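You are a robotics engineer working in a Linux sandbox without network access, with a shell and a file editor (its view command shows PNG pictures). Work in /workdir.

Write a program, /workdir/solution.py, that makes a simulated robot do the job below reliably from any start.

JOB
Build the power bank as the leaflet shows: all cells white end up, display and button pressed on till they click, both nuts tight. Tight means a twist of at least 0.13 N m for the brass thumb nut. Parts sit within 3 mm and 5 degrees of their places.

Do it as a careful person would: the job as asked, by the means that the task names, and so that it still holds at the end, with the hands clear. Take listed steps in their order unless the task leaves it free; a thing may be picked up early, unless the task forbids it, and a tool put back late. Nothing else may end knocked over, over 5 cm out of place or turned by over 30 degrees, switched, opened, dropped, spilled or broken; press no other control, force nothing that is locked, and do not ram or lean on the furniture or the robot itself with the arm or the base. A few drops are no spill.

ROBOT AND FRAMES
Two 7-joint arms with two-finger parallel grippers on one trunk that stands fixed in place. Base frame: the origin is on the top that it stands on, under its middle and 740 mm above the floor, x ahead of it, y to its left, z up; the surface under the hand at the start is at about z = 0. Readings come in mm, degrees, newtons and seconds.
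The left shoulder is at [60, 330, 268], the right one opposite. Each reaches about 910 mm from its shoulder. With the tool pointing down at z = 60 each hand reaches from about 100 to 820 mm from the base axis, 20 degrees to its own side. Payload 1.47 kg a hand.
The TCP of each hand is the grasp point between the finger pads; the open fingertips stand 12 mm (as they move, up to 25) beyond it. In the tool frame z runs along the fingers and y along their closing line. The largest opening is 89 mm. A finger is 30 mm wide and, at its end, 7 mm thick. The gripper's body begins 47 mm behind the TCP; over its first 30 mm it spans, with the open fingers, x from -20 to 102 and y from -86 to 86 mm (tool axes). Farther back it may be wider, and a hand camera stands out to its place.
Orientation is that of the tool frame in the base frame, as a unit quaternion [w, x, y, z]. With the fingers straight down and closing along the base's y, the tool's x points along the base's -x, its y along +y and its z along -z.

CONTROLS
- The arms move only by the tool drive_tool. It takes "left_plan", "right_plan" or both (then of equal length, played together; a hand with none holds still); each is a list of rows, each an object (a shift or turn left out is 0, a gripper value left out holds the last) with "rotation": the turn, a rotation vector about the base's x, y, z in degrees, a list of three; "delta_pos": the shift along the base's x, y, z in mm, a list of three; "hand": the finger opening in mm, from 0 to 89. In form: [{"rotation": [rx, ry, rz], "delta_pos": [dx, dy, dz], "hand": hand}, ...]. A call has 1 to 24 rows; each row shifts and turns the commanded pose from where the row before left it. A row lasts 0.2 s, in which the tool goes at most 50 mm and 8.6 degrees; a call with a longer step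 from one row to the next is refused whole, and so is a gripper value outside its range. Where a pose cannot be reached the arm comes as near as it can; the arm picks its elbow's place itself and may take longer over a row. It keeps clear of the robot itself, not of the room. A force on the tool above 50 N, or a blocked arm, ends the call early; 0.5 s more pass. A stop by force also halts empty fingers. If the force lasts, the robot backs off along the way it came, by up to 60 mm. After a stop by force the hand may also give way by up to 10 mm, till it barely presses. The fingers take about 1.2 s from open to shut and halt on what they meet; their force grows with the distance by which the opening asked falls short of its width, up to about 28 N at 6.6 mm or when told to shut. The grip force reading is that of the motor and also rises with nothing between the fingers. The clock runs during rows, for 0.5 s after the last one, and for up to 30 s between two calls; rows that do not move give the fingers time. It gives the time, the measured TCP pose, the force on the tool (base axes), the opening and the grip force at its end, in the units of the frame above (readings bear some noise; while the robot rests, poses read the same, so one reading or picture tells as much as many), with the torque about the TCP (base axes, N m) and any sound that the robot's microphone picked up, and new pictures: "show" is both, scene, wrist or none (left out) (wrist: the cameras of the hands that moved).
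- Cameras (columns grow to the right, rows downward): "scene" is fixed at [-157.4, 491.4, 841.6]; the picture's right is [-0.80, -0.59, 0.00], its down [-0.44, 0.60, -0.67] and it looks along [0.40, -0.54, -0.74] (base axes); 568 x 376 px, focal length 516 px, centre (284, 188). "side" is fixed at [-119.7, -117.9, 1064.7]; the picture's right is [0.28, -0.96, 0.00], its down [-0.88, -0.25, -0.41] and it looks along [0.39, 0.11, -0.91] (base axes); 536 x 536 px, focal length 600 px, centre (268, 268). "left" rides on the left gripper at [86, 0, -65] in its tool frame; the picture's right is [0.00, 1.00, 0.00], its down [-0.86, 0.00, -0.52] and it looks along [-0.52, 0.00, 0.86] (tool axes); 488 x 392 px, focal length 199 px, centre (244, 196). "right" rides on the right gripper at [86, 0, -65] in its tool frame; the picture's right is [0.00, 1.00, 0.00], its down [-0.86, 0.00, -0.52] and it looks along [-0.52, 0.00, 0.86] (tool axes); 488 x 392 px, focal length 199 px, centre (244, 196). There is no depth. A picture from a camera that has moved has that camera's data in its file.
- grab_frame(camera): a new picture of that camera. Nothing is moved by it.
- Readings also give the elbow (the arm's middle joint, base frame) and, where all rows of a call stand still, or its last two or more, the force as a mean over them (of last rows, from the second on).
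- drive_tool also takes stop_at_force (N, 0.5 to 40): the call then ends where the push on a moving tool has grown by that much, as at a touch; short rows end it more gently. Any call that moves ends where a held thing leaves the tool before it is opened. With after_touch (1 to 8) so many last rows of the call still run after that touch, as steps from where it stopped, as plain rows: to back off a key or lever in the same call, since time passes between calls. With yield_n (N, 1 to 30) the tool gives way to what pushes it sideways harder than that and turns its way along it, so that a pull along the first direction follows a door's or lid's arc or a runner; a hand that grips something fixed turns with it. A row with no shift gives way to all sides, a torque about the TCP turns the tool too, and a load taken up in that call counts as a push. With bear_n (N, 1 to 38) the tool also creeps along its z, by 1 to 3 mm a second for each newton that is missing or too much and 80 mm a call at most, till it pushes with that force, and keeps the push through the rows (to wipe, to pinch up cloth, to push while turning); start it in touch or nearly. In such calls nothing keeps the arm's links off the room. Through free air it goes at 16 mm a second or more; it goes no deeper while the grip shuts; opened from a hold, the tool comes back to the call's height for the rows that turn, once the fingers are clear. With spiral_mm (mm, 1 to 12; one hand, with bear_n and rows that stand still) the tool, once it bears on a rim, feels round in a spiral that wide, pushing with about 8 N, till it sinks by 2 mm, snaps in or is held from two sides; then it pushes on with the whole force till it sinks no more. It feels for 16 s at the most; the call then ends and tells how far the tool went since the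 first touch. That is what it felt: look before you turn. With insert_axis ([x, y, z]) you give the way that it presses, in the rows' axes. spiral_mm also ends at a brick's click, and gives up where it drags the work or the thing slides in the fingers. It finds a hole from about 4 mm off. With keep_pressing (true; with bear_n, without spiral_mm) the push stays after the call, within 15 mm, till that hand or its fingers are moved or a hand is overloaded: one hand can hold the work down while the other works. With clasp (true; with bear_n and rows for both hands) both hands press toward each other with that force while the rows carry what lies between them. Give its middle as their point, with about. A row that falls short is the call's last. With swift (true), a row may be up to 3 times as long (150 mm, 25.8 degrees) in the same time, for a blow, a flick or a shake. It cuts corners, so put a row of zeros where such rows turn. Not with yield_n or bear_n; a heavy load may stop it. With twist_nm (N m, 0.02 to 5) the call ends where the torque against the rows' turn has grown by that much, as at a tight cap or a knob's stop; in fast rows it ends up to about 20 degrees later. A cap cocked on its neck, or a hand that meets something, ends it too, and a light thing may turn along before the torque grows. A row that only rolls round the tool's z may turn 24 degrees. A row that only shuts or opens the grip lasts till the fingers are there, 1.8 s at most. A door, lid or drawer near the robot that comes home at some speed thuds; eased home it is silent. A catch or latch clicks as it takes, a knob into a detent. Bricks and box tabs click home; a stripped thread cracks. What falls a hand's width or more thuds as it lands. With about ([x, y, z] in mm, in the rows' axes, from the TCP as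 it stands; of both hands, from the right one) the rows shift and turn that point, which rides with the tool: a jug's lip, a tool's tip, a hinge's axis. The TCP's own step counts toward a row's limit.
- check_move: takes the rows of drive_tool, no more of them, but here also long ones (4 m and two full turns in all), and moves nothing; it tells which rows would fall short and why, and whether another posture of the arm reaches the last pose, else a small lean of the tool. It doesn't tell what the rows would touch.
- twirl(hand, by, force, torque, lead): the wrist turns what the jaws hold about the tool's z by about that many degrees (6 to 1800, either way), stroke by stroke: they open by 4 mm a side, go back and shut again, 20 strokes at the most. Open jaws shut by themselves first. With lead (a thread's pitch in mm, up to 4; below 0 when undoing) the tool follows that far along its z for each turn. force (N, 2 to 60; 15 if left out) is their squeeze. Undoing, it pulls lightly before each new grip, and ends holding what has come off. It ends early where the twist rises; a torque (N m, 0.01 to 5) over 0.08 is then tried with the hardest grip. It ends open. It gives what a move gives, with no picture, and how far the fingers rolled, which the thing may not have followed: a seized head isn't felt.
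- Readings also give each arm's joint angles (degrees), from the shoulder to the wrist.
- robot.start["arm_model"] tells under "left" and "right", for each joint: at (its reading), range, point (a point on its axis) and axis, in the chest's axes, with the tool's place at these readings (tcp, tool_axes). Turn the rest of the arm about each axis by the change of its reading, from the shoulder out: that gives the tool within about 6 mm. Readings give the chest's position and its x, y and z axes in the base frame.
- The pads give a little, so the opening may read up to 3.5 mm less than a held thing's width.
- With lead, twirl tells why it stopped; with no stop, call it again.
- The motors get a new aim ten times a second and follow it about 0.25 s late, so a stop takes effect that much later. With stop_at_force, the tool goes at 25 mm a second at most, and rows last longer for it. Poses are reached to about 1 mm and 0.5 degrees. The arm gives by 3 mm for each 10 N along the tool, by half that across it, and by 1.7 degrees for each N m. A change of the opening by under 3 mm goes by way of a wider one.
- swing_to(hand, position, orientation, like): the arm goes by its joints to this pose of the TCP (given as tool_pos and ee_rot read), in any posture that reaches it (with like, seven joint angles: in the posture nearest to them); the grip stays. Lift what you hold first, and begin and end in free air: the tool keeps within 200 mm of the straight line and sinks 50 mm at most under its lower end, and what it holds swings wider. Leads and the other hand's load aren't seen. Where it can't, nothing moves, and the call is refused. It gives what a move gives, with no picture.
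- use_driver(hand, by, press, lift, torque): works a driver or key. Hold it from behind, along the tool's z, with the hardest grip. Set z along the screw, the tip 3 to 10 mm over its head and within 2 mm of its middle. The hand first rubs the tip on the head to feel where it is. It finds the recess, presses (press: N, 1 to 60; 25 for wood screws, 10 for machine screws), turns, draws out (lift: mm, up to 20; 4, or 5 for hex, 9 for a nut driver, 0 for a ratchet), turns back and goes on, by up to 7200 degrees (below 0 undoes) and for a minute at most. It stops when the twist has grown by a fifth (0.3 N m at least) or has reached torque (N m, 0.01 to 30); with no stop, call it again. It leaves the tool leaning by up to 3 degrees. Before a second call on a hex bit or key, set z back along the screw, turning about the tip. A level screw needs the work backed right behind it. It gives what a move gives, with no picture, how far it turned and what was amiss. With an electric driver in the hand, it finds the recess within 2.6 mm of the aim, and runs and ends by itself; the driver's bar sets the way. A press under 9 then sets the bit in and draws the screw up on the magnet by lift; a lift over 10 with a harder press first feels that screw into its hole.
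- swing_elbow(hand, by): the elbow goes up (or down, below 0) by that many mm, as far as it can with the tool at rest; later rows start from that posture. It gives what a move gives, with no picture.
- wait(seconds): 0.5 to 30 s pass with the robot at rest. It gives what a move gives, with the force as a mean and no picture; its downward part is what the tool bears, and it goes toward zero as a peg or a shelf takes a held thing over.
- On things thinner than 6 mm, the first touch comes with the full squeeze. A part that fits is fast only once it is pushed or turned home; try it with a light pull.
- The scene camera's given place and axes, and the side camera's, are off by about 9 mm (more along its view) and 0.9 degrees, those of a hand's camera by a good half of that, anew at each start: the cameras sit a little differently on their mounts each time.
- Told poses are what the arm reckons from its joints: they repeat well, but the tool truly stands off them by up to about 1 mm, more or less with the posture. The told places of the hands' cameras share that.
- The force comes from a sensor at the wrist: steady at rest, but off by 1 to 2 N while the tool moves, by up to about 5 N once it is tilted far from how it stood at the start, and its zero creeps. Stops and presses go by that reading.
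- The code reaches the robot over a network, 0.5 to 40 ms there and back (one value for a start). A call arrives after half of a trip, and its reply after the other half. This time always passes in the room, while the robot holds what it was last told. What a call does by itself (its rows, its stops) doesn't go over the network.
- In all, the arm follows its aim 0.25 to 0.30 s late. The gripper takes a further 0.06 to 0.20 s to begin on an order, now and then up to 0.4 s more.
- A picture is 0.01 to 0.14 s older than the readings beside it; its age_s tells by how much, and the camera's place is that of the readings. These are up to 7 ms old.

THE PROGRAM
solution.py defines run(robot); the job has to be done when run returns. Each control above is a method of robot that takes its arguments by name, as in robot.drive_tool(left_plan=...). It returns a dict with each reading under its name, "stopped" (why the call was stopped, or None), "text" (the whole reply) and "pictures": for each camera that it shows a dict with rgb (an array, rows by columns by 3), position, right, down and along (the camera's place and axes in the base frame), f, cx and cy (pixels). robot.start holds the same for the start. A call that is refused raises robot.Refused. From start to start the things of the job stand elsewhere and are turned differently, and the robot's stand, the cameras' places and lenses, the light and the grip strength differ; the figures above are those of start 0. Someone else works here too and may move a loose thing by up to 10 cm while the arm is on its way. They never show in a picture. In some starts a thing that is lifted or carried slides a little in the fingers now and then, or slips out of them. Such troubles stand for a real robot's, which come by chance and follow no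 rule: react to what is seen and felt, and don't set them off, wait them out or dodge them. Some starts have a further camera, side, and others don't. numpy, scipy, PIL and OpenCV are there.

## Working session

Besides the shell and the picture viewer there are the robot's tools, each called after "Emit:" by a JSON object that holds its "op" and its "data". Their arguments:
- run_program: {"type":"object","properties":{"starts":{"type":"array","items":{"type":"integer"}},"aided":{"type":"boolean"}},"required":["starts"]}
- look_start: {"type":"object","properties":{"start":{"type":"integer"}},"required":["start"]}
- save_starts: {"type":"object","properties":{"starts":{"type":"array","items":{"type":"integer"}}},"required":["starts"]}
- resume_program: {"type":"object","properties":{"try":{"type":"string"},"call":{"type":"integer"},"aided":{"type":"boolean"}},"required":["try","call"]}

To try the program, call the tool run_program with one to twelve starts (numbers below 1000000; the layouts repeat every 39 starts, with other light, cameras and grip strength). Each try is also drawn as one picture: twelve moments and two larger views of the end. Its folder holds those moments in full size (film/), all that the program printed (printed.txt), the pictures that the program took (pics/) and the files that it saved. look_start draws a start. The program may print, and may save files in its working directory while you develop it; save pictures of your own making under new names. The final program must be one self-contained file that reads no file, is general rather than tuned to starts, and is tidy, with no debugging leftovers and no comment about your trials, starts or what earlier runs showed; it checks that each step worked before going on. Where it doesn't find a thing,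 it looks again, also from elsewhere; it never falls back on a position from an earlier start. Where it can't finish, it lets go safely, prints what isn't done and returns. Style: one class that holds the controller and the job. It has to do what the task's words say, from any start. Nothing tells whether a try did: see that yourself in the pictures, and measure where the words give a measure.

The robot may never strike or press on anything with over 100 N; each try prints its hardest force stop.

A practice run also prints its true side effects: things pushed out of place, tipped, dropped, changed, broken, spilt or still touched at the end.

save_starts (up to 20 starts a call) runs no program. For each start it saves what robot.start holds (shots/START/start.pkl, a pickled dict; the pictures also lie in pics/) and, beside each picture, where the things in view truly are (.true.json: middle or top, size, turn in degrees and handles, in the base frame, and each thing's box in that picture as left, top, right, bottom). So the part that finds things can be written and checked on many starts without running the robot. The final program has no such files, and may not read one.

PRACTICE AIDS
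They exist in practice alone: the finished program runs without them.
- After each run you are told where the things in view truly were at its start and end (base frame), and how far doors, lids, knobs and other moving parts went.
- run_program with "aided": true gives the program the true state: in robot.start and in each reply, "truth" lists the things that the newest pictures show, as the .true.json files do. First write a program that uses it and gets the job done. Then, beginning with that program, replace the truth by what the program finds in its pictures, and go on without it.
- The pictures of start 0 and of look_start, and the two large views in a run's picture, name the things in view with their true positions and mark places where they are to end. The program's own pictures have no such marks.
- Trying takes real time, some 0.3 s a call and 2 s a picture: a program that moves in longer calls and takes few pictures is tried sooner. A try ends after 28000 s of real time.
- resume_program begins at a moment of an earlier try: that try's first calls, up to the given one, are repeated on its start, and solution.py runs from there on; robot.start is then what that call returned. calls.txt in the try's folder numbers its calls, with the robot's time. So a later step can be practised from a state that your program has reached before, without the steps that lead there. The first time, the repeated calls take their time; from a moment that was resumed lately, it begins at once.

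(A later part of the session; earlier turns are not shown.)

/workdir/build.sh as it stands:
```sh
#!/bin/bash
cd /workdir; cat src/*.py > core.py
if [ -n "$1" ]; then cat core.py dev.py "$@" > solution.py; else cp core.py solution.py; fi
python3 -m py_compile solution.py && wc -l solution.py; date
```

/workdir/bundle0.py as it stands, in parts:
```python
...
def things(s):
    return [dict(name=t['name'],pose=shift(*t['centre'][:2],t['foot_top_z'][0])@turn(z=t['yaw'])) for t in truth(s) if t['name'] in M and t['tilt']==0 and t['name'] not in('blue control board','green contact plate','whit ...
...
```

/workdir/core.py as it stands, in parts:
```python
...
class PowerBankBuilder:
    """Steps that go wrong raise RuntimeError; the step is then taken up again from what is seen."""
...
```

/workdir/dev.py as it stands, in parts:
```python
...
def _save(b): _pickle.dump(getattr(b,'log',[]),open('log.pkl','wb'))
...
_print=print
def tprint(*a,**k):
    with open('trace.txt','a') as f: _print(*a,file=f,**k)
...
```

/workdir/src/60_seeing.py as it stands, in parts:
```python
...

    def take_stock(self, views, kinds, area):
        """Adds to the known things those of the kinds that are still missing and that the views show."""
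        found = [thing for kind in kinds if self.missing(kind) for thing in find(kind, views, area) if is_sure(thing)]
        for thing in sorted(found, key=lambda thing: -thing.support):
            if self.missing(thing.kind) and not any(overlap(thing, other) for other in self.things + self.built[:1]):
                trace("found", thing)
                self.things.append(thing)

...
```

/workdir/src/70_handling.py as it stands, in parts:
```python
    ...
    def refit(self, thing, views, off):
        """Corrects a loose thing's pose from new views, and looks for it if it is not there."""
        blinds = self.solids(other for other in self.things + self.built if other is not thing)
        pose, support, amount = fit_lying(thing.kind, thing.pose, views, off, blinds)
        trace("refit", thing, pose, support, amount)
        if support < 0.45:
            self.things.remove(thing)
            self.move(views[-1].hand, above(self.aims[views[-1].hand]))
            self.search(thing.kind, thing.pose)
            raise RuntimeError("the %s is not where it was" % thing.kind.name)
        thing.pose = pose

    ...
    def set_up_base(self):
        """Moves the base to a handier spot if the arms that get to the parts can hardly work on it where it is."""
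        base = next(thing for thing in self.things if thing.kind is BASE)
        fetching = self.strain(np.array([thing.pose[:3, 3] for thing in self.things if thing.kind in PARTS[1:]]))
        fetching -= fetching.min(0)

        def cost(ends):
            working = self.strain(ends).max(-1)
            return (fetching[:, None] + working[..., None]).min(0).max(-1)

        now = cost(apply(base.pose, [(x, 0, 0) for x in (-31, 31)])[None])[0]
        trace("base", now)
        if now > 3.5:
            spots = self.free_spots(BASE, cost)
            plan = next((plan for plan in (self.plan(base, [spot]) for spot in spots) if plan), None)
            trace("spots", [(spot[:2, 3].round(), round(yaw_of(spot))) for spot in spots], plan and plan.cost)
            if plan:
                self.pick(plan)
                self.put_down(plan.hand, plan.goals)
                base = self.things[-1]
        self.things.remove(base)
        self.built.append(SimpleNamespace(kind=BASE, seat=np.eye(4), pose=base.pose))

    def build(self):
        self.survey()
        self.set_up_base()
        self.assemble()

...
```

```bash
cd /workdir && python3 - <<'E'
import re
p='src/70_handling.py'; s=open(p).read()
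s=s.replace("self.things.remove(thing)","self.forget(thing)").replace("self.things.remove(base)","self.forget(base)")
open(p,'w').write(s)
p='src/60_seeing.py'; s=open(p).read()
s=s.replace('''    def take_stock(''','''    def forget(self, thing):
        self.things = [other for other in self.things if other is not thing]

    def take_stock(''')
open(p,'w').write(s)
E
ls runs | tail -5; cat runs/032_start6/trace.txt | cut -c1-170 | grep -v found
```

```text
030_start8
031_start7
032_start0
032_start1
032_start6
  survey 13 []
  base 10.11
  spots [(array([160.,  20.]), 90), (array([170., -20.]), 90), (array([160.,  60.]), 60), (array([470.,  60.]), 60)] 5.91
  refit base (102.9 -167.4 0.2 y79.7 t0.0) [-0.80 0.06 0.27|0.00 0.00 0.09] 0.52/352
  refit base (102.8 -167.5 -0.0 y79.7 t0.0) [-0.06 0.14 -0.24|0.00 0.00 -0.06] 0.52/764
  grip -1.71 52.1 [-0.3  0.   0.3]
  load [-0.17 -0.04 0.23|-0.07 -0.17 0.00] now [-16.16 -0.04 -25.80|0.10 -0.16 0.04] 0.63/347
== checkpoint survey call 76 t 144.0
--- contact plate 76 144.0 cpu 40
  plan right 15.12 54
  refit plate (242.0 -379.4 7.0 y104.3 t16.5) [0.56 1.47 1.54|1.79 0.51 0.00] 0.73/264
  refit plate (242.3 -380.1 7.6 y104.4 t17.6) [-0.75 -0.26 0.52|-1.14 -0.21 0.02] 0.76/552
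  grip 1.57 44.8 [0.1 0.3 0.2]
  extra 98 {'every row is in reach': ''}
  load [-0.13 0.07 -0.26|0.31 0.09 -0.06] now [14.57 0.07 -25.36|0.31 0.17 -0.06] 0.82/263
  assembly base (160.2 20.6 0.3 y89.9 t0.0) [0.56 -0.24 0.28|-0.00 -0.00 -0.08] 0.60/273
  load [-0.05 0.01 0.03|0.19 -0.03 -0.02] now [14.53 0.07 -25.33|0.50 0.14 -0.08] 0.84/265
  assembly base (160.1 20.6 0.6 y90.1 t0.0) [0.06 0.14 0.33|-0.00 -0.00 0.20] 0.61/522
  assembly base (160.1 20.7 0.8 y90.2 t0.0) [0.05 -0.02 0.21|-0.00 -0.00 0.06] 0.63/480
(-0.3 0.7)(-0.4 0.3)(-0.4 0.3)(-0.5 -0.1)(-0.3 0.1)  lower 103.5 103.57 [ 0.   0.2 -0.5]
  lower 12.0 10.97 [-0.3  0.1  0.2]
  assembly base (160.4 21.8 0.5 y90.0 t0.0) [1.16 -0.32 -0.11|-0.00 -0.00 -0.14] 0.56/589
  seated plate (160.7 21.5 2.6 y-89.9 t0.2) [0.30 0.25 -0.88|-0.02 -0.16 0.14] 0.79/230
== checkpoint contact plate call 117 t 208.8
--- cell holder 117 208.8 cpu 42
  plan right 8.25 54
  refit holder (157.7 -453.7 0.4 y78.6 t0.0) [0.08 1.29 0.65|0.00 0.00 -0.02] 0.83/330
  refit holder (157.7 -454.1 0.9 y78.6 t0.0) [-0.33 -0.06 0.51|0.00 0.00 0.02] 0.83/683
  grip -0.23 44.8 [0.2 0.  0.1]
  extra 142 {'every row is in reach': ''}
  load [0.12 0.03 0.16|-0.01 -0.06 0.02] now [0.59 0.03 -32.00|0.00 -0.22 -0.17] 0.63/335
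  assembly base (160.6 22.0 0.5 y89.9 t0.0) [0.24 -0.18 0.47|-0.00 -0.00 -0.08] 0.55/513
  load [-0.01 -0.00 0.03|-0.01 0.01 -0.01] now [0.58 0.03 -31.97|-0.00 -0.21 -0.18] 0.71/335
  assembly base (160.5 22.0 1.0 y90.1 t0.0) [-0.03 0.11 0.50|-0.00 -0.00 0.19] 0.57/739
  assembly base (160.1 22.0 1.3 y90.0 t0.0) [0.01 0.35 0.37|-0.00 -0.00 -0.09] 0.54/438
(0.0 0.6)(-0.2 0.2)  lower 103.5 105.98 [0.1 0.1 0. ]
  lower 103.5 103.98 [-0.3 -0.1  0.2]
  lower 5.0 7.48 [-0.5 -0.4  0.9]
  assembly base (160.6 22.6 1.1 y90.1 t0.0) [0.61 -0.12 0.10|-0.00 0.00 -0.03] 0.58/527
  seated holder (160.9 23.3 10.1 y-89.8 t0.3) [-0.67 0.29 1.07|-0.02 0.27 0.13] 0.57/302
== checkpoint cell holder call 159 t 271.2
--- cell 159 271.2 cpu 44
  plan right 0.7 27.2
  refit cell (255.3 -31.7 -0.2 y1.4 t0.0) [-0.91 -0.14 0.01|0.00 0.00 0.00] 0.48/59
  refit cell (255.0 -31.8 -0.1 y1.4 t0.0) [-0.30 -0.15 0.10|0.00 0.00 -0.00] 0.46/132
  grip -0.71 18.1 [-0.1  0.7  0.1]
```

View /workdir/start0/pics/000_scene.png

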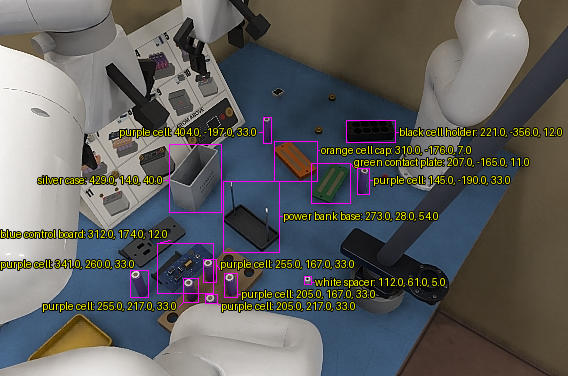

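```bash
cd /workdir && cat > exp_run.py <<'E'
def run(robot):
    import traceback
    b=PowerBankBuilder(robot)
    try: b.build()
    except Exception as e:
        tprint(traceback.format_exc()); _print('CRASH',repr(e)[:100])
    finally: _save(b); tprint('end',b.ncall,b.readings.get('time'),'cpu %.0f'%_time.process_time())
E
sed -i 's/if support < 0.45:/if support < 0.36:/' src/70_handling.py && ./build.sh exp_run.py
```

```text
1607 solution.py
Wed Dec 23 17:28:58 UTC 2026
```

Emit:
{"op": "run_program", "data": {"starts": [6,1,0], "aided": true}}

```text
start 6: the program ran to its end; ended at 1749 s after 1006 calls; force stops 0; side effects: none; picture: runs/033_start6/film.png
truly, at the start (base frame, mm): power bank base middle [102.0, -168.0, 54.0], turned 80.0 degrees; green contact plate middle [242.0, -380.0, 9.0], turned -76.0 degrees; black cell holder middle [158.0, -453.0, 12.0], turned 79.0 degrees; purple cell middle [305.0, 17.0, 33.0], turned -90.0 degrees; purple cell middle [305.0, -33.0, 33.0], turned -43.0 degrees; purple cell middle [305.0, -83.0, 33.0], turned 4.0 degrees; purple cell middle [313.0, -183.0, 33.0], turned 118.0 degrees; purple cell middle [385.0, 34.0, 33.0], turned -14.0 degrees; purple cell middle [255.0, -33.0, 33.0], turned 145.0 degrees; purple cell middle [255.0, -83.0, 33.0], turned -168.0 degrees; purple cell middle [255.0, -133.0, 33.0], turned -121.0 degrees; orange cell cap middle [385.0, -387.0, 7.0], turned 157.0 degrees; white spacer middle [499.0, -406.0, 5.0], turned 71.0 degrees; white spacer middle [208.0, -149.0, 5.0], turned 30.0 degrees; blue control board middle [385.0, -81.0, 15.0], turned -89.0 degrees; silver case middle [423.0, -217.0, 40.0], turned -178.0 degrees
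truly, at the end (base frame, mm): power bank base middle [159.0, 27.0, 54.0], turned 85.0 degrees; green contact plate middle [159.0, 27.0, 5.0], turned 85.0 degrees; black cell holder middle [160.0, 27.0, 20.0], turned -95.0 degrees; purple cell middle [169.0, 16.0, 40.0], turned -6.0 degrees; purple cell middle [152.0, 59.0, 40.0], turned -46.0 degrees; purple cell middle [148.0, 17.0, 40.0], turned -2.0 degrees; purple cell middle [172.0, 58.0, 40.0], turned 50.0 degrees; purple cell middle [146.0, -3.0, 40.0], turned -57.0 degrees; purple cell middle [168.0, -5.0, 40.0], turned 154.0 degrees; purple cell middle [171.0, 37.0, 40.0], turned -112.0 degrees; purple cell middle [150.0, 38.0, 40.0], turned -160.0 degrees; orange cell cap middle [160.0, 27.0, 68.0], turned -95.0 degrees; white spacer middle [164.0, 74.0, 80.0], turned -175.0 degrees; white spacer middle [155.0, -20.0, 80.0], turned -3.0 degrees; blue control board middle [159.0, 27.0, 92.0], turned -95.0 degrees; silver case middle [160.0, 27.0, 52.0], turned 85.0 degrees
cell: the cell does not go on
spacer: the spacer is not where it was
done

start 1: the program ran to its end; ended at 933 s after 659 calls; force stops 0; side effects: pb cell4 is still touched; picture: runs/033_start1/film.png
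truly, at the start (base frame, mm): power bank base middle [174.0, 30.0, 54.0], turned -13.0 degrees; green contact plate middle [179.0, -114.0, 7.0], turned -110.0 degrees; black cell holder middle [78.0, -120.0, 12.0], turned 104.0 degrees; purple cell middle [255.0, 268.0, 33.0], turned -90.0 degrees; purple cell middle [255.0, 217.0, 33.0], turned -43.0 degrees; purple cell middle [255.0, 168.0, 33.0], turned 4.0 degrees; purple cell middle [255.0, 117.0, 33.0], turned 51.0 degrees; purple cell middle [234.0, 313.0, 33.0], turned -74.0 degrees; purple cell middle [205.0, 217.0, 33.0], turned 145.0 degrees; purple cell middle [205.0, 168.0, 33.0], turned -168.0 degrees; purple cell middle [205.0, 117.0, 33.0], turned -121.0 degrees; orange cell cap middle [292.0, -183.0, 7.0], turned -71.0 degrees; white spacer middle [159.0, -215.0, 5.0], turned 158.0 degrees; white spacer middle [261.0, -38.0, 5.0], turned 45.0 degrees; blue control board middle [321.0, 249.0, 13.0], turned -83.0 degrees; silver case middle [393.0, 38.0, 40.0], turned 54.0 degrees
truly, at the end (base frame, mm): power bank base middle [176.0, 32.0, 54.0], turned -12.0 degrees; green contact plate middle [177.0, 33.0, 5.0], turned -12.0 degrees; black cell holder middle [176.0, 32.0, 20.0], turned 168.0 degrees; purple cell middle [147.0, 49.0, 40.0], turned -21.0 degrees; purple cell middle [205.0, 15.0, 40.0], turned -46.0 degrees; purple cell middle [168.0, 45.0, 40.0], turned 134.0 degrees; purple cell middle [185.0, 19.0, 40.0], turned 89.0 degrees; purple cell middle [234.0, 313.0, 111.0], turned -74.0 degrees; purple cell middle [189.0, 41.0, 40.0], turned 134.0 degrees; purple cell middle [144.0, 29.0, 40.0], turned 148.0 degrees; purple cell middle [210.0, 36.0, 40.0], turned -147.0 degrees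; orange cell cap middle [292.0, -183.0, 7.0], turned -71.0 degrees; white spacer middle [159.0, -215.0, 5.0], turned 158.0 degrees; white spacer middle [261.0, -38.0, 5.0], turned 45.0 degrees; blue control board middle [321.0, 249.0, 13.0], turned -83.0 degrees; silver case middle [393.0, 38.0, 40.0], turned 54.0 degrees
cell: the cell does not go on
cell: the cell does not go on
cell: the cell does not go on
cell: the cell does not go on
cell: something is in the way of the fingers
cell: the hand fell short of its aim
cell: the hand fell short of its aim
cell: the hand fell short of its aim
cell: the hand fell short of its aim
cell: the hand fell short of its aim
cell: the hand fell short of its aim
cell: the hand fell short of its aim
Not done from the cell on.

start 0: the program ran to its end; ended at 1299 s after 861 calls; force stops 0; side effects: pb cell5 is still touched; picture: runs/033_start0/film.png
truly, at the start (base frame, mm): power bank base middle [273.0, 28.0, 54.0], turned 173.0 degrees; green contact plate middle [207.0, -165.0, 11.0], turned -82.0 degrees; black cell holder middle [221.0, -356.0, 12.0], turned -139.0 degrees; purple cell middle [341.0, 260.0, 33.0], turned -32.0 degrees; purple cell middle [255.0, 217.0, 33.0], turned -43.0 degrees; purple cell middle [255.0, 167.0, 33.0], turned 4.0 degrees; purple cell middle [404.0, -197.0, 33.0], turned -111.0 degrees; purple cell middle [41.0, 196.0, 33.0], turned 104.0 degrees; purple cell middle [205.0, 217.0, 33.0], turned 145.0 degrees; purple cell middle [205.0, 167.0, 33.0], turned -168.0 degrees; purple cell middle [145.0, -190.0, 33.0], turned 46.0 degrees; orange cell cap middle [310.0, -176.0, 7.0], turned 161.0 degrees; white spacer middle [112.0, 61.0, 5.0], turned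 -139.0 degrees; white spacer middle [95.0, -59.0, 5.0], turned 71.0 degrees; blue control board middle [312.0, 174.0, 12.0], turned -94.0 degrees; silver case middle [429.0, 14.0, 40.0], turned -78.0 degrees
truly, at the end (base frame, mm): power bank base middle [277.0, 46.0, 54.0], turned 164.0 degrees; green contact plate middle [277.0, 46.0, 5.0], turned -16.0 degrees; black cell holder middle [277.0, 47.0, 20.0], turned 164.0 degrees; purple cell middle [341.0, 260.0, 33.0], turned -32.0 degrees; purple cell middle [290.0, 53.0, 40.0], turned -61.0 degrees; purple cell middle [310.0, 48.0, 40.0], turned -30.0 degrees; purple cell middle [404.0, -197.0, 33.0], turned -111.0 degrees; purple cell middle [41.0, 196.0, 33.0], turned 104.0 degrees; purple cell middle [243.0, 45.0, 78.0], turned 85.0 degrees; purple cell middle [270.0, 59.0, 40.0], turned 145.0 degrees; purple cell middle [145.0, -190.0, 33.0], turned 46.0 degrees; orange cell cap middle [310.0, -176.0, 7.0], turned 161.0 degrees; white spacer middle [112.0, 61.0, 5.0], turned -139.0 degrees; white spacer middle [95.0, -59.0, 5.0], turned 71.0 degrees; blue control board middle [312.0, 174.0, 12.0], turned -94.0 degrees; silver case middle [429.0, 14.0, 40.0], turned -78.0 degrees
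cell: the cell does not go on
cell: the cell does not go on
cell: the cell does not go on
cell: the cell does not go on
cell: the cell does not go on
cell: the cell does not go on
cell: the cell does not go on
cell: the cell does not go on
Not done from the cell on.
```

```bash
cd /workdir; grep -v found runs/033_start0/trace.txt | grep -v extra | cut -c1-150 | sed -n 30,140p
```

```text
(0.1 0.2)  lower 103.5 103.4 [-0.2  0.2  0. ]
  lower 5.0 95.5 [-0.2  0.1 -0.1]
  lower 5.0 8.13 [0.  0.3 0.9]
  assembly base (273.4 26.5 0.6 y173.5 t0.0) [-0.60 0.11 0.06|0.00 -0.00 0.25] 0.64/530
  seated holder (273.9 26.5 9.4 y173.5 t0.2) [-0.57 0.02 0.84|0.09 0.15 -0.02] 0.68/292
== checkpoint cell holder call 115 t 197.5
--- cell 115 197.5 cpu 32
  plan right 1.82 27.2
  refit cell (255.2 167.5 0.0 y4.1 t0.0) [0.27 0.33 -0.02|0.00 0.00 -0.00] 0.56/57
  refit cell (255.2 167.7 -0.1 y4.1 t0.0) [-0.01 0.13 -0.13|0.00 0.00 -0.00] 0.57/129
  grip -0.51 17.9 [0.  0.1 0.6]
  load [0.81 0.30 -0.61|0.06 0.06 0.00] now [0.77 0.30 -77.30|0.30 -0.03 -0.21] 0.66/81
  assembly base (273.7 27.4 0.2 y173.4 t0.0) [-0.25 -0.91 0.16|0.00 -0.00 -0.11] 0.50/461
  load [0.09 0.07 -0.41|0.07 0.20 -0.00] now [0.87 0.38 -77.71|0.37 0.17 -0.21] 0.61/82
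  assembly base (273.7 27.6 0.1 y173.3 t0.0) [0.03 -0.17 -0.08|0.00 0.00 -0.08] 0.56/941
  assembly base (273.8 27.7 0.2 y173.3 t0.0) [-0.10 -0.11 0.10|-0.00 -0.00 0.01] 0.53/616
(0.4 -0.0)(0.4 0.2)(0.1 -0.2)  lower 27.5 29.01 [0.4 0.4 0.6]
  lower 27.5 27.71 [ 0.   0.5 -0.3]
  lower 5.0 6.01 [0.2 0.6 0.5]
  assembly base (273.5 27.6 -0.0 y173.5 t0.0) [0.18 0.02 -0.09|0.00 0.00 0.16] 0.57/585
  seated cell (306.0 35.0 7.7 y-36.5 t0.1) [-0.32 0.41 -0.24|-0.04 -0.04 0.00] 0.63/57
== checkpoint cell call 152 t 250.3
--- cell 152 250.3 cpu 35
  plan right 0.84 27.2
  refit cell (205.3 167.6 -0.1 y3.7 t0.0) [0.62 0.25 0.02|0.00 0.00 0.00] 0.69/58
  refit cell (205.2 167.7 -0.2 y3.7 t0.0) [-0.09 0.14 -0.09|0.00 0.00 0.00] 0.74/129
  grip -0.81 17.9 [0.2 0.5 0.7]
  load [0.67 0.17 -0.56|0.17 -0.14 0.00] now [0.38 0.17 -76.95|0.06 -0.14 0.04] 0.66/82
  assembly base (273.4 27.8 0.2 y173.4 t0.0) [0.14 -0.22 0.19|0.00 -0.00 -0.00] 0.51/530
  load [0.06 0.10 -0.22|0.10 0.19 0.00] now [0.44 0.27 -77.17|0.16 0.05 0.04] 0.57/82
  assembly base (273.5 27.9 0.2 y173.3 t0.0) [-0.09 -0.04 -0.01|0.00 -0.00 -0.11] 0.50/953
  assembly base (273.5 28.1 0.3 y173.3 t0.0) [0.06 -0.26 0.17|0.00 -0.00 0.01] 0.51/466
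(0.3 0.1)(0.2 -0.4)(0.5 -0.1)(0.2 -0.4)(0.3 -0.2)(-0.2 0.1)  lower 27.5 27.38 [ 0.   0.4 -0.3]
  lower 5.0 6.28 [0.4 0.6 0.7]
  assembly base (273.6 28.0 0.0 y173.5 t0.0) [-0.07 -0.14 -0.13|0.00 0.00 0.21] 0.56/500
  seated cell (264.2 40.1 7.7 y-36.5 t0.1) [-0.37 0.28 -0.31|-0.02 -0.06 0.00] 0.66/56
== checkpoint cell call 188 t 296.7
--- cell 188 296.7 cpu 37
  plan right 2.13 27.2
  refit cell (255.3 217.5 -0.1 y2.5 t0.0) [0.53 0.15 -0.02|0.00 0.00 -0.00] 0.56/58
  refit cell (255.2 217.6 -0.3 y2.5 t0.0) [-0.14 0.11 -0.24|0.00 0.00 -0.00] 0.55/129
  grip -0.1 18.5 [-0.1  0.5  0.2]
  load [0.58 0.31 -0.48|0.13 -0.00 0.00] now [1.02 0.31 -77.58|0.25 -0.00 -0.05] 0.57/85
  assembly base (273.6 27.8 0.2 y173.5 t0.0) [-0.01 0.23 0.20|0.00 0.00 -0.04] 0.37/570
  load [-0.25 -0.16 -0.00|-0.04 0.27 -0.00] now [0.77 0.15 -77.58|0.21 0.27 -0.05] 0.60/84
  assembly base (273.4 27.8 0.2 y173.5 t0.0) [0.19 -0.03 0.01|0.00 0.00 0.01] 0.42/989
  assembly base (273.5 27.9 0.3 y173.5 t0.0) [-0.08 -0.07 0.07|0.00 -0.00 -0.06] 0.44/508
(0.5 0.3)(0.6 0.3)(-0.3 -0.4)(0.0 0.3)  lower 27.5 27.54 [-0.2  0.6 -0.3]
  lower 5.0 6.94 [0.5 0.4 0.7]
  assembly base (273.0 28.0 0.2 y173.3 t0.0) [0.39 -0.14 -0.05|0.00 0.00 -0.21] 0.47/645
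  seated cell (284.5 37.3 7.9 y-6.7 t0.0) [-0.19 0.08 -0.30|0.02 -0.02 0.00] 0.63/55
== checkpoint cell call 222 t 340.1
--- cell 222 340.1 cpu 40
  plan right 2.91 27.2
  refit cell (205.0 217.8 -0.1 y-0.4 t0.0) [0.21 0.49 -0.00|0.00 0.00 -0.00] 0.71/58
  refit cell (205.3 217.7 -0.1 y-0.4 t0.0) [0.28 -0.09 0.06|0.00 0.00 -0.00] 0.70/129
  grip -0.84 17.9 [0.4 0.2 0.1]
  load [1.43 0.11 -2.34|0.09 0.52 0.00] now [1.32 0.10 -79.60|0.09 0.63 -0.10] 0.71/82
  assembly base (273.0 27.8 -0.1 y173.5 t0.0) [-0.04 0.23 -0.15|0.00 0.00 0.19] 0.53/533
  load [-0.28 -0.07 -0.04|-0.00 0.27 -0.00] now [1.04 0.03 -79.64|0.09 0.90 -0.10] 0.56/84
  assembly base (273.3 27.8 -0.2 y173.5 t0.0) [-0.31 -0.03 -0.05|0.00 0.00 -0.04] 0.50/1060
  assembly base (273.1 27.9 -0.0 y173.4 t0.0) [0.29 -0.07 0.17|0.00 0.00 -0.05] 0.53/421
(0.0 0.2)  lower 27.5 28.33 [0.5 0.7 0.3]
  lower 9.0 28.53 [ 0.1  0.3 -0.2]
  lower 9.0 10.64 [-0.4 -1.7  4.7]
  lower 9.0 10.54 [-1.6 -3.8  9.3]
  load [0.13 -0.06 0.00|-0.05 -0.13 -0.00] now [1.17 -0.03 -79.64|0.03 0.78 -0.10] 0.57/83
  assembly base (272.8 28.1 -0.5 y173.1 t0.0) [0.53 -0.25 -0.30|0.00 0.00 -0.32] 0.53/519
  assembly base (272.6 28.0 -0.5 y173.0 t0.0) [0.23 0.08 0.04|-0.00 0.00 -0.13] 0.51/180
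(0.0 -0.3)(0.9 0.2)(0.1 -0.3)  lower 27.5 28.75 [ 0.1 -0.1  0.1]
  lower 27.5 28.65 [ 0.  -0.8  2.5]
  lower 9.0 11.15 [0.3 0.1 0.6]
  lower 9.0 11.05 [-0.8 -1.5  4.7]
  lower 9.0 10.95 [-2.  -3.5  9.3]
  load [0.09 -0.04 -0.02|-0.06 -0.06 -0.00] now [1.26 -0.06 -79.66|-0.03 0.72 -0.10] 0.59/83
  assembly base (272.7 28.6 -0.6 y172.7 t0.0) [0.21 -0.50 -0.14|0.00 0.00 -0.44] 0.55/516
  assembly base (272.5 28.6 -0.6 y172.6 t0.0) [0.19 0.01 0.05|-0.00 0.00 -0.13] 0.49/178
(0.5 0.3)(0.5 -0.1)(0.3 0.0)  lower 27.5 29.56 [0.3 0.4 0.4]
  lower 27.5 29.06 [ 0.  -1.4  4.4]
  load [0.02 -0.02 0.02|-0.02 -0.04 -0.00] now [1.28 -0.09 -79.63|-0.05 0.68 -0.10] 0.58/83
  assembly base (272.9 28.5 -0.5 y172.6 t0.0) [-0.18 0.05 0.11|0.00 0.00 -0.07] 0.54/565
  assembly base (272.8 28.6 -0.5 y172.5 t0.0) [0.07 -0.03 0.06|-0.00 0.00 -0.08] 0.46/176
(0.3 -0.2)(0.4 0.2)(-0.1 0.0)  lower 27.5 28.55 [ 0.   0.4 -0.4]
  lower 9.0 28.45 [ 0.  -0.1 -0.1]
  lower 9.0 11.25 [-1.  -1.5  5.1]
  lower 9.0 11.16 [-2.7 -4.5 11.9]
  load [0.18 0.01 -0.01|-0.03 -0.16 0.00] now [1.46 -0.08 -79.65|-0.08 0.52 -0.10] 0.59/83
  assembly base (273.2 29.5 -0.6 y172.5 t0.0) [-0.21 -1.02 -0.05|0.00 0.00 -0.09] 0.55/533
  assembly base (273.0 29.5 -0.5 y172.5 t0.0) [0.22 0.04 0.08|-0.00 0.00 -0.04] 0.46/181
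(-0.1 0.6)(-0.1 0.6)(0.1 0.2)  lower 27.5 28.07 [ 0.1  0.2 -0.2]
  lower 9.0 11.17 [0.  0.4 0.8]
  lower 9.0 11.07 [-0.6 -1.1  5.1]
  lower 9.0 10.88 [-0.4 -1.9  8.6]
  load [0.10 0.03 -0.01|0.02 -0.09 0.00] now [1.55 -0.05 -79.67|-0.07 0.43 -0.10] 0.50/82
  assembly base (272.6 29.1 -0.5 y172.2 t0.0) [0.53 0.52 0.10|0.00 0.00 -0.30] 0.50/493
  assembly base (272.3 28.9 -0.4 y172.1 t0.0) [0.32 0.19 0.10|-0.00 0.00 -0.10] 0.43/175
(-0.1 0.5)(0.3 0.5)(0.3 0.5)(0.3 0.6)(-0.0 0.0)  lower 27.5 29.64 [ 0.1  0.3 -0.3]
  lower 27.5 28.64 [-0.3 -0.8  2.2]
  lower 9.0 11.03 [-0.1 -0.2  0.9]
  lower 9.0 10.93 [-1.2 -1.8  5.3]
  lower 9.0 10.83 [-2.1 -3.4  9.5]
!! cell: the cell does not go on
  load [0.69 -0.04 -0.04|-0.03 -0.62 0.00] now [2.24 -0.09 -79.71|-0.10 -0.19 -0.10] 0.70/83
  assembly base (271.8 30.4 -0.1 y171.6 t0.0) [0.99 -1.17 -0.10|0.00 0.00 -0.60] 0.54/526
  load [-0.11 -0.09 0.08|-0.05 -0.02 -0.00] now [2.13 -0.18 -79.63|-0.14 -0.21 -0.10] 0.55/83
  assembly base (272.0 30.5 -0.1 y171.6 t0.0) [-0.25 -0.13 -0.02|0.00 0.00 -0.06] 0.54/1051
  assembly base (271.8 30.7 0.0 y171.6 t0.0) [0.30 -0.15 0.12|0.00 0.00 -0.01] 0.51/424
(0.1 -0.4)(0.1 -0.5)(0.1 -0.1)  lower 27.5 28.55 [0.3 0.2 0.4]
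  lower 5.0 28.35 [ 0.3 -0.2  0.6]
  lower 5.0 28.05 [0.2 0.1 0.3]
  lower 5.0 10.35 [-0.1  0.2  1.2]
```

View /workdir/runs/033_start6/film.png

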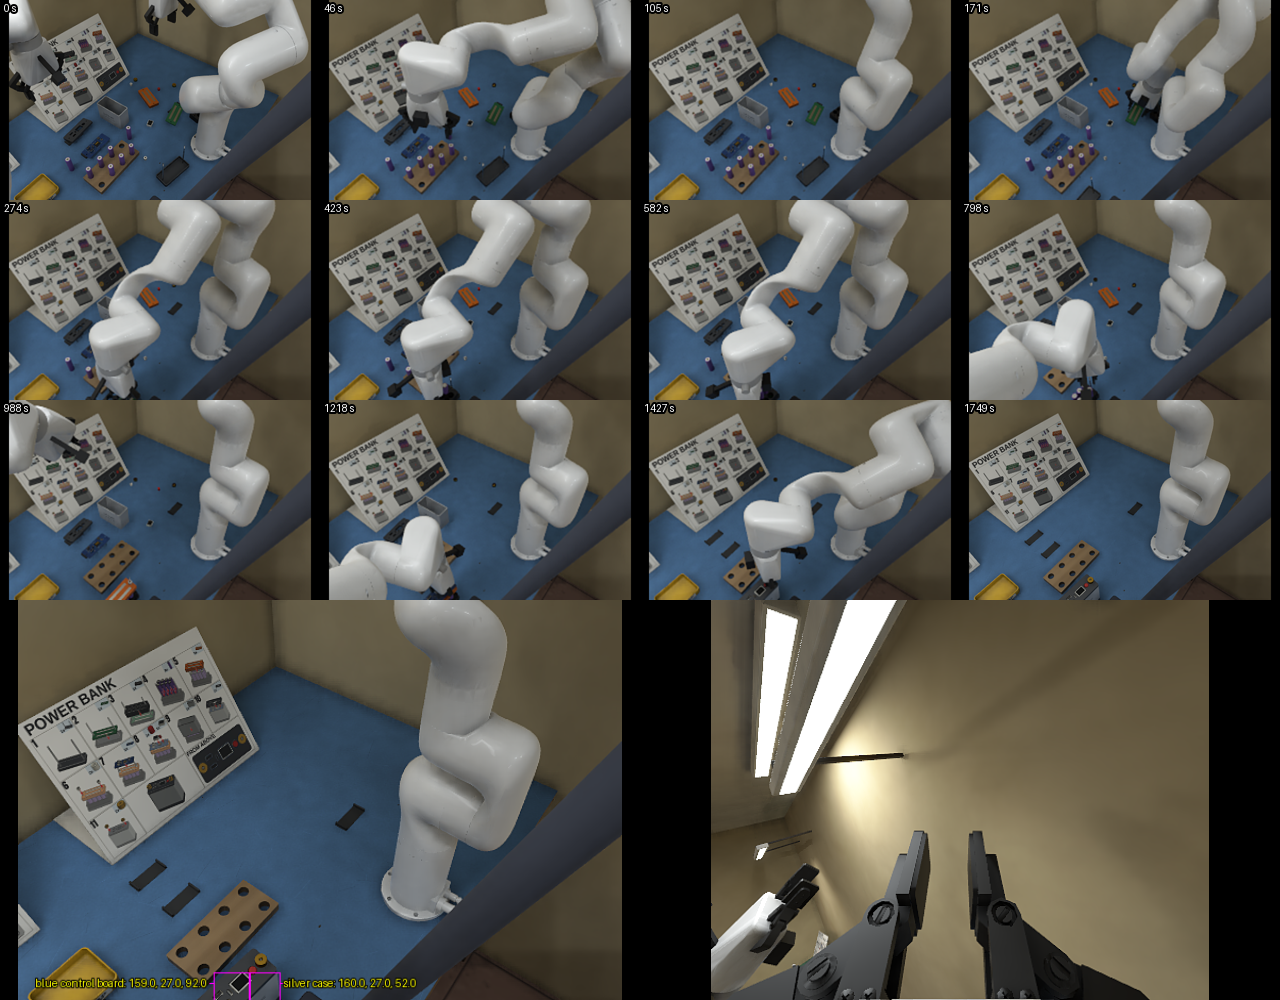

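```bash
cd /workdir && for s in 6 1 0; do ls -l --time-style=full-iso runs/033_start$s/ | awk '{print $7,$9}' | cut -c1-8,19- | sort | tr '\n' ';'; echo; tail -1 runs/033_start$s/trace.txt; ls runs/033_start$s/pics | wc -l; done; grep -- '^---' runs/033_start6/trace.txt
```

```text
 ;00:00:00 calls.txt;00:00:00 film.png;17:29:31 solution.py;17:33:19 state_0076.pkl;17:35:19 state_0116.pkl;17:37:13 state_0160.pkl;17:39:48 state_0221.pkl;17:41:32 state_0266.pkl;17:42:58 state_0306.pkl;17:49:29 state_0439.pkl;17:50:45 state_0475.pkl;17:52:08 state_0511.pkl;17:53:21 state_0545.pkl;17:54:38 state_0579.pkl;17:56:41 state_0617.pkl;17:59:22 state_0675.pkl;18:02:44 state_0742.pkl;18:04:37 state_0783.pkl;18:06:02 state_0816.pkl;18:08:00 state_0854.pkl;18:09:45 state_0888.pkl;18:11:38 state_0925.pkl;18:22:50 state_0963.pkl;18:34:12 pics;18:34:12 state_1002.pkl;18:34:22 log.pkl;18:34:22 printed.txt;18:34:22 trace.txt;18:35:27 film;
end 1006 1749.0 cpu 109
282
 ;00:00:00 calls.txt;00:00:00 film.png;17:29:31 solution.py;17:31:46 state_0042.pkl;17:33:38 state_0080.pkl;17:35:15 state_0114.pkl;17:36:33 state_0150.pkl;17:37:44 state_0187.pkl;17:39:07 state_0220.pkl;17:53:52 state_0507.pkl;17:55:15 state_0543.pkl;17:56:34 state_0577.pkl;17:58:08 state_0616.pkl;17:59:02 pics;17:59:45 log.pkl;17:59:45 printed.txt;17:59:45 state_0659.pkl;17:59:45 trace.txt;18:00:43 film;
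end 659 932.7 cpu 85
180
 ;00:00:00 calls.txt;00:00:00 film.png;17:29:31 solution.py;17:31:05 state_0037.pkl;17:33:00 state_0078.pkl;17:35:09 state_0115.pkl;17:36:30 state_0152.pkl;17:37:43 state_0188.pkl;17:39:05 state_0222.pkl;18:18:22 pics;18:19:08 log.pkl;18:19:08 printed.txt;18:19:08 state_0861.pkl;18:19:08 trace.txt;18:20:23 film;
end 861 1299.2 cpu 64
190
--- contact plate 76 147.0 cpu 50
--- cell holder 116 218.7 cpu 52
--- cell 160 293.0 cpu 54
--- cell 221 371.6 cpu 57
--- cell 266 428.9 cpu 60
--- cell 306 479.8 cpu 63
--- cell 439 655.8 cpu 69
--- cell 475 701.0 cpu 72
--- cell 511 752.8 cpu 75
--- cell 545 794.7 cpu 77
--- cell cap 579 837.2 cpu 80
--- spacer 617 894.5 cpu 82
--- spacer 675 984.2 cpu 87
--- control board 742 1076.9 cpu 91
--- button 783 1131.1 cpu 93
--- display 816 1174.6 cpu 95
--- case 854 1228.8 cpu 97
--- lid 888 1275.0 cpu 99
--- thumb nut 925 1325.1 cpu 102
--- thumb nut 963 1536.5 cpu 106
```

```bash
cd /workdir && grep -v found runs/033_start1/trace.txt | grep -v extra | grep -n -E "^---|!!|lower|plan|grip|STOP|REFUSED" | cut -c1-130 | sed -n 14,200p | awk 'NR<45 || /!!|---|STOP|REF|plan|grip/' | head -90
```

```text
44:(-0.2 -0.3)(0.0 -0.2)  lower 27.5 28.5 [-0.3  0.1 -0.1]
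45:  lower 5.0 6.4 [-0.2  0.   0.8]
49:--- cell 150 261.8 cpu 50
50:  plan right 1.19 27.2
53:  grip 0.11 17.9 [-0.2 -0.2  0. ]
59:(0.5 0.5)(0.4 0.2)(0.4 0.1)(0.4 0.2)(0.2 -0.2)  lower 27.5 27.57 [-0.4 -0.1 -0.1]
60:  lower 5.0 6.07 [ 0.  -0.1  1. ]
64:--- cell 187 308.9 cpu 52
65:  plan right 1.38 27.2
68:  grip -0.01 17.9 [-0.4 -0.1  1. ]
74:(-0.1 -0.1)  lower 27.5 28.59 [-0.3  0.2  0. ]
75:  lower 5.0 6.89 [-0.9 -0.1  1. ]
79:--- cell 220 350.6 cpu 55
80:  plan right 2.97 27.2
83:  grip -0.17 18.2 [-0.7  0.2  0.6]
89:(0.2 -0.1)  lower 27.5 28.48 [0.1 0.2 0.4]
90:  lower 9.0 28.28 [ 0.1 -0.2  0.5]
91:  lower 9.0 11.18 [-0.7 -1.5  5.3]
92:  lower 9.0 11.08 [ 0.7 -2.1  9. ]
96:(-0.4 0.0)(-0.2 0.5)(-0.2 -0.2)  lower 27.5 28.4 [-0.3  0.4  0. ]
97:  lower 9.0 11.9 [-0.4 -0.2  1.1]
98:  lower 9.0 11.8 [-0.6 -1.1  6.6]
99:  lower 9.0 11.29 [-0.8 -2.6 11.9]
103:(-0.1 0.2)  lower 27.5 29.59 [ 0.1 -0.2  0.7]
104:  lower 27.5 29.29 [ 0.1 -1.7  4.6]
108:(-0.6 0.4)(-0.6 0.2)(0.1 -0.4)(0.1 -0.1)  lower 27.5 27.24 [-0.4  0.   0.1]
109:  lower 9.0 12.34 [-0.2 -0.2  0.8]
110:  lower 9.0 12.24 [-0.5 -1.   6.8]
111:  lower 9.0 11.73 [-0.1 -3.6 13. ]
115:(-0.2 -0.3)(0.1 0.1)  lower 27.5 28.13 [-0.1  0.   0. ]
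116:  lower 9.0 12.43 [-0.2  0.2  1.4]
117:  lower 9.0 12.33 [ 0.2 -0.3  6.5]
118:  lower 9.0 12.03 [ 0.7 -1.9 11.9]
122:(-0.1 0.5)(-0.2 0.2)  lower 27.5 29.33 [-0.4  0.3 -0.1]
123:  lower 27.5 27.83 [-0.4  0.1  0.2]
124:  lower 9.0 12.73 [ 0.  -0.1  0.8]
125:  lower 9.0 12.73 [-0.6  0.   1.4]
126:  lower 9.0 12.53 [-1.  -1.9  7.7]
127:!! cell: the cell does not go on
133:(-0.2 -0.4)(-0.2 0.1)  lower 27.5 31.03 [0.  0.6 1. ]
134:  lower 27.5 30.93 [-0.7  0.2  1.3]
138:(-0.1 -0.2)  lower 27.5 30.7 [-0.3  0.7  0.6]
139:  lower 27.5 30.6 [-0.1  0.2  1.1]
143:(-0.4 -0.1)(-0.3 0.3)(-0.0 -0.1)  lower 27.5 30.61 [-0.3  0.4  0.7]
160:!! cell: the cell does not go on
193:!! cell: the cell does not go on
226:!! cell: the cell does not go on
237:--- cell 507 734.3 cpu 68
238:  plan right 4.52 27.2
241:  grip 0.0 17.9 [-0.9  0.8  0.2]
252:--- cell 543 781.9 cpu 72
253:  plan right 4.64 27.2
256:  grip -0.1 18.2 [-0.5  0.5 -0.5]
267:--- cell 577 823.8 cpu 76
268:  plan right 5.17 27.2
271:  grip -0.01 17.9 [-0.4  0.9  0.1]
282:--- cell 616 874.3 cpu 80
283:  plan right 5.71 27.2
286:!! cell: something is in the way of the fingers
287:  plan right 4.92 27.2
290:  grip -0.57 18.2 [-0.9  1.   0.1]
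291:!! cell: the hand fell short of its aim
292:!! cell: the hand fell short of its aim
293:!! cell: the hand fell short of its aim
294:!! cell: the hand fell short of its aim
295:!! cell: the hand fell short of its aim
296:!! cell: the hand fell short of its aim
297:!! cell: the hand fell short of its aim
299:!! Not done from the cell on.
```

```bash
cd /workdir && sed -n '616,660p' runs/033_start1/calls.txt | cut -c1-200 | head -50; sed -n 282,300p <(grep -v found runs/033_start1/trace.txt | grep -v extra) | cut -c1-150; grep -h extra runs/033_start*/trace.txt | cut -d' ' -f5- | sort | uniq -c | sort -rn | head -20 | cut -c1-250
```

```text
616 874.3 s grab_frame
617 877.6 s swing_to
618 878.6 s drive_tool
619 881.2 s swing_to
620 883.1 s swing_to
621 884.2 s wait
622 884.2 s grab_frame
623 885.1 s drive_tool
624 887.6 s drive_tool
625 888.6 s wait
626 888.7 s grab_frame
627 889.6 s drive_tool
628 891.7 s drive_tool
629 892.9 s drive_tool
630 894.9 s wait
631 896.2 s drive_tool
632 898.8 s swing_to
633 900.2 s swing_to
634 901.7 s swing_to
635 902.8 s wait
636 902.8 s grab_frame
637 903.6 s drive_tool
638 906.2 s drive_tool
639 907.2 s wait
640 907.2 s grab_frame
641 908.1 s drive_tool
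642 910.3 s drive_tool
643 911.5 s drive_tool
644 912.6 s drive_tool
645 913.8 s drive_tool
646 914.8 s drive_tool
647 915.9 s drive_tool
648 918.0 s wait
649 918.7 s drive_tool
650 920.8 s wait
651 921.5 s drive_tool
652 923.5 s wait
653 924.3 s drive_tool
654 926.3 s wait
655 927.1 s drive_tool
656 929.1 s wait
657 929.9 s drive_tool
658 931.9 s wait
659 932.7 s drive_tool
--- cell 616 874.3 cpu 80
  plan right 5.71 27.2
  refit cell (233.4 312.7 -0.0 y-2.6 t0.0) [0.74 -1.02 -0.04|0.00 0.00 0.00] 0.71/73
  refit cell (233.5 312.8 -0.3 y-2.6 t0.0) [0.16 0.16 -0.28|0.00 0.00 0.00] 0.68/162
!! cell: something is in the way of the fingers
  plan right 4.92 27.2
  refit cell (233.5 313.0 -0.3 y-2.6 t0.0) [-0.04 0.17 -0.04|0.00 0.00 0.00] 0.72/73
  refit cell (233.7 313.1 -0.5 y-2.6 t0.0) [0.16 0.08 -0.19|0.00 0.00 0.00] 0.73/162
  grip -0.57 18.2 [-0.9  1.   0.1]
!! cell: the hand fell short of its aim
!! cell: the hand fell short of its aim
!! cell: the hand fell short of its aim
!! cell: the hand fell short of its aim
!! cell: the hand fell short of its aim
!! cell: the hand fell short of its aim
!! cell: the hand fell short of its aim
== checkpoint cell call 659 t 932.7
!! Not done from the cell on.
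end 659 932.7 cpu 85
     47 {'every row is in reach': ''}
      2 {'fingers rolled': 900.0, 'strokes': 6}
      1 {'heard': 'snap'}
      1 {'fingers rolled': 990.0, 'strokes': 7}
      1 {'fingers rolled': 386.0, 'strokes': 5}
      1 {'fingers rolled': 257.0, 'strokes': 4}
      1 {'fingers rolled': 1130.0, 'strokes': 7}
      1 extra 812 {'heard': 'snap'}
```

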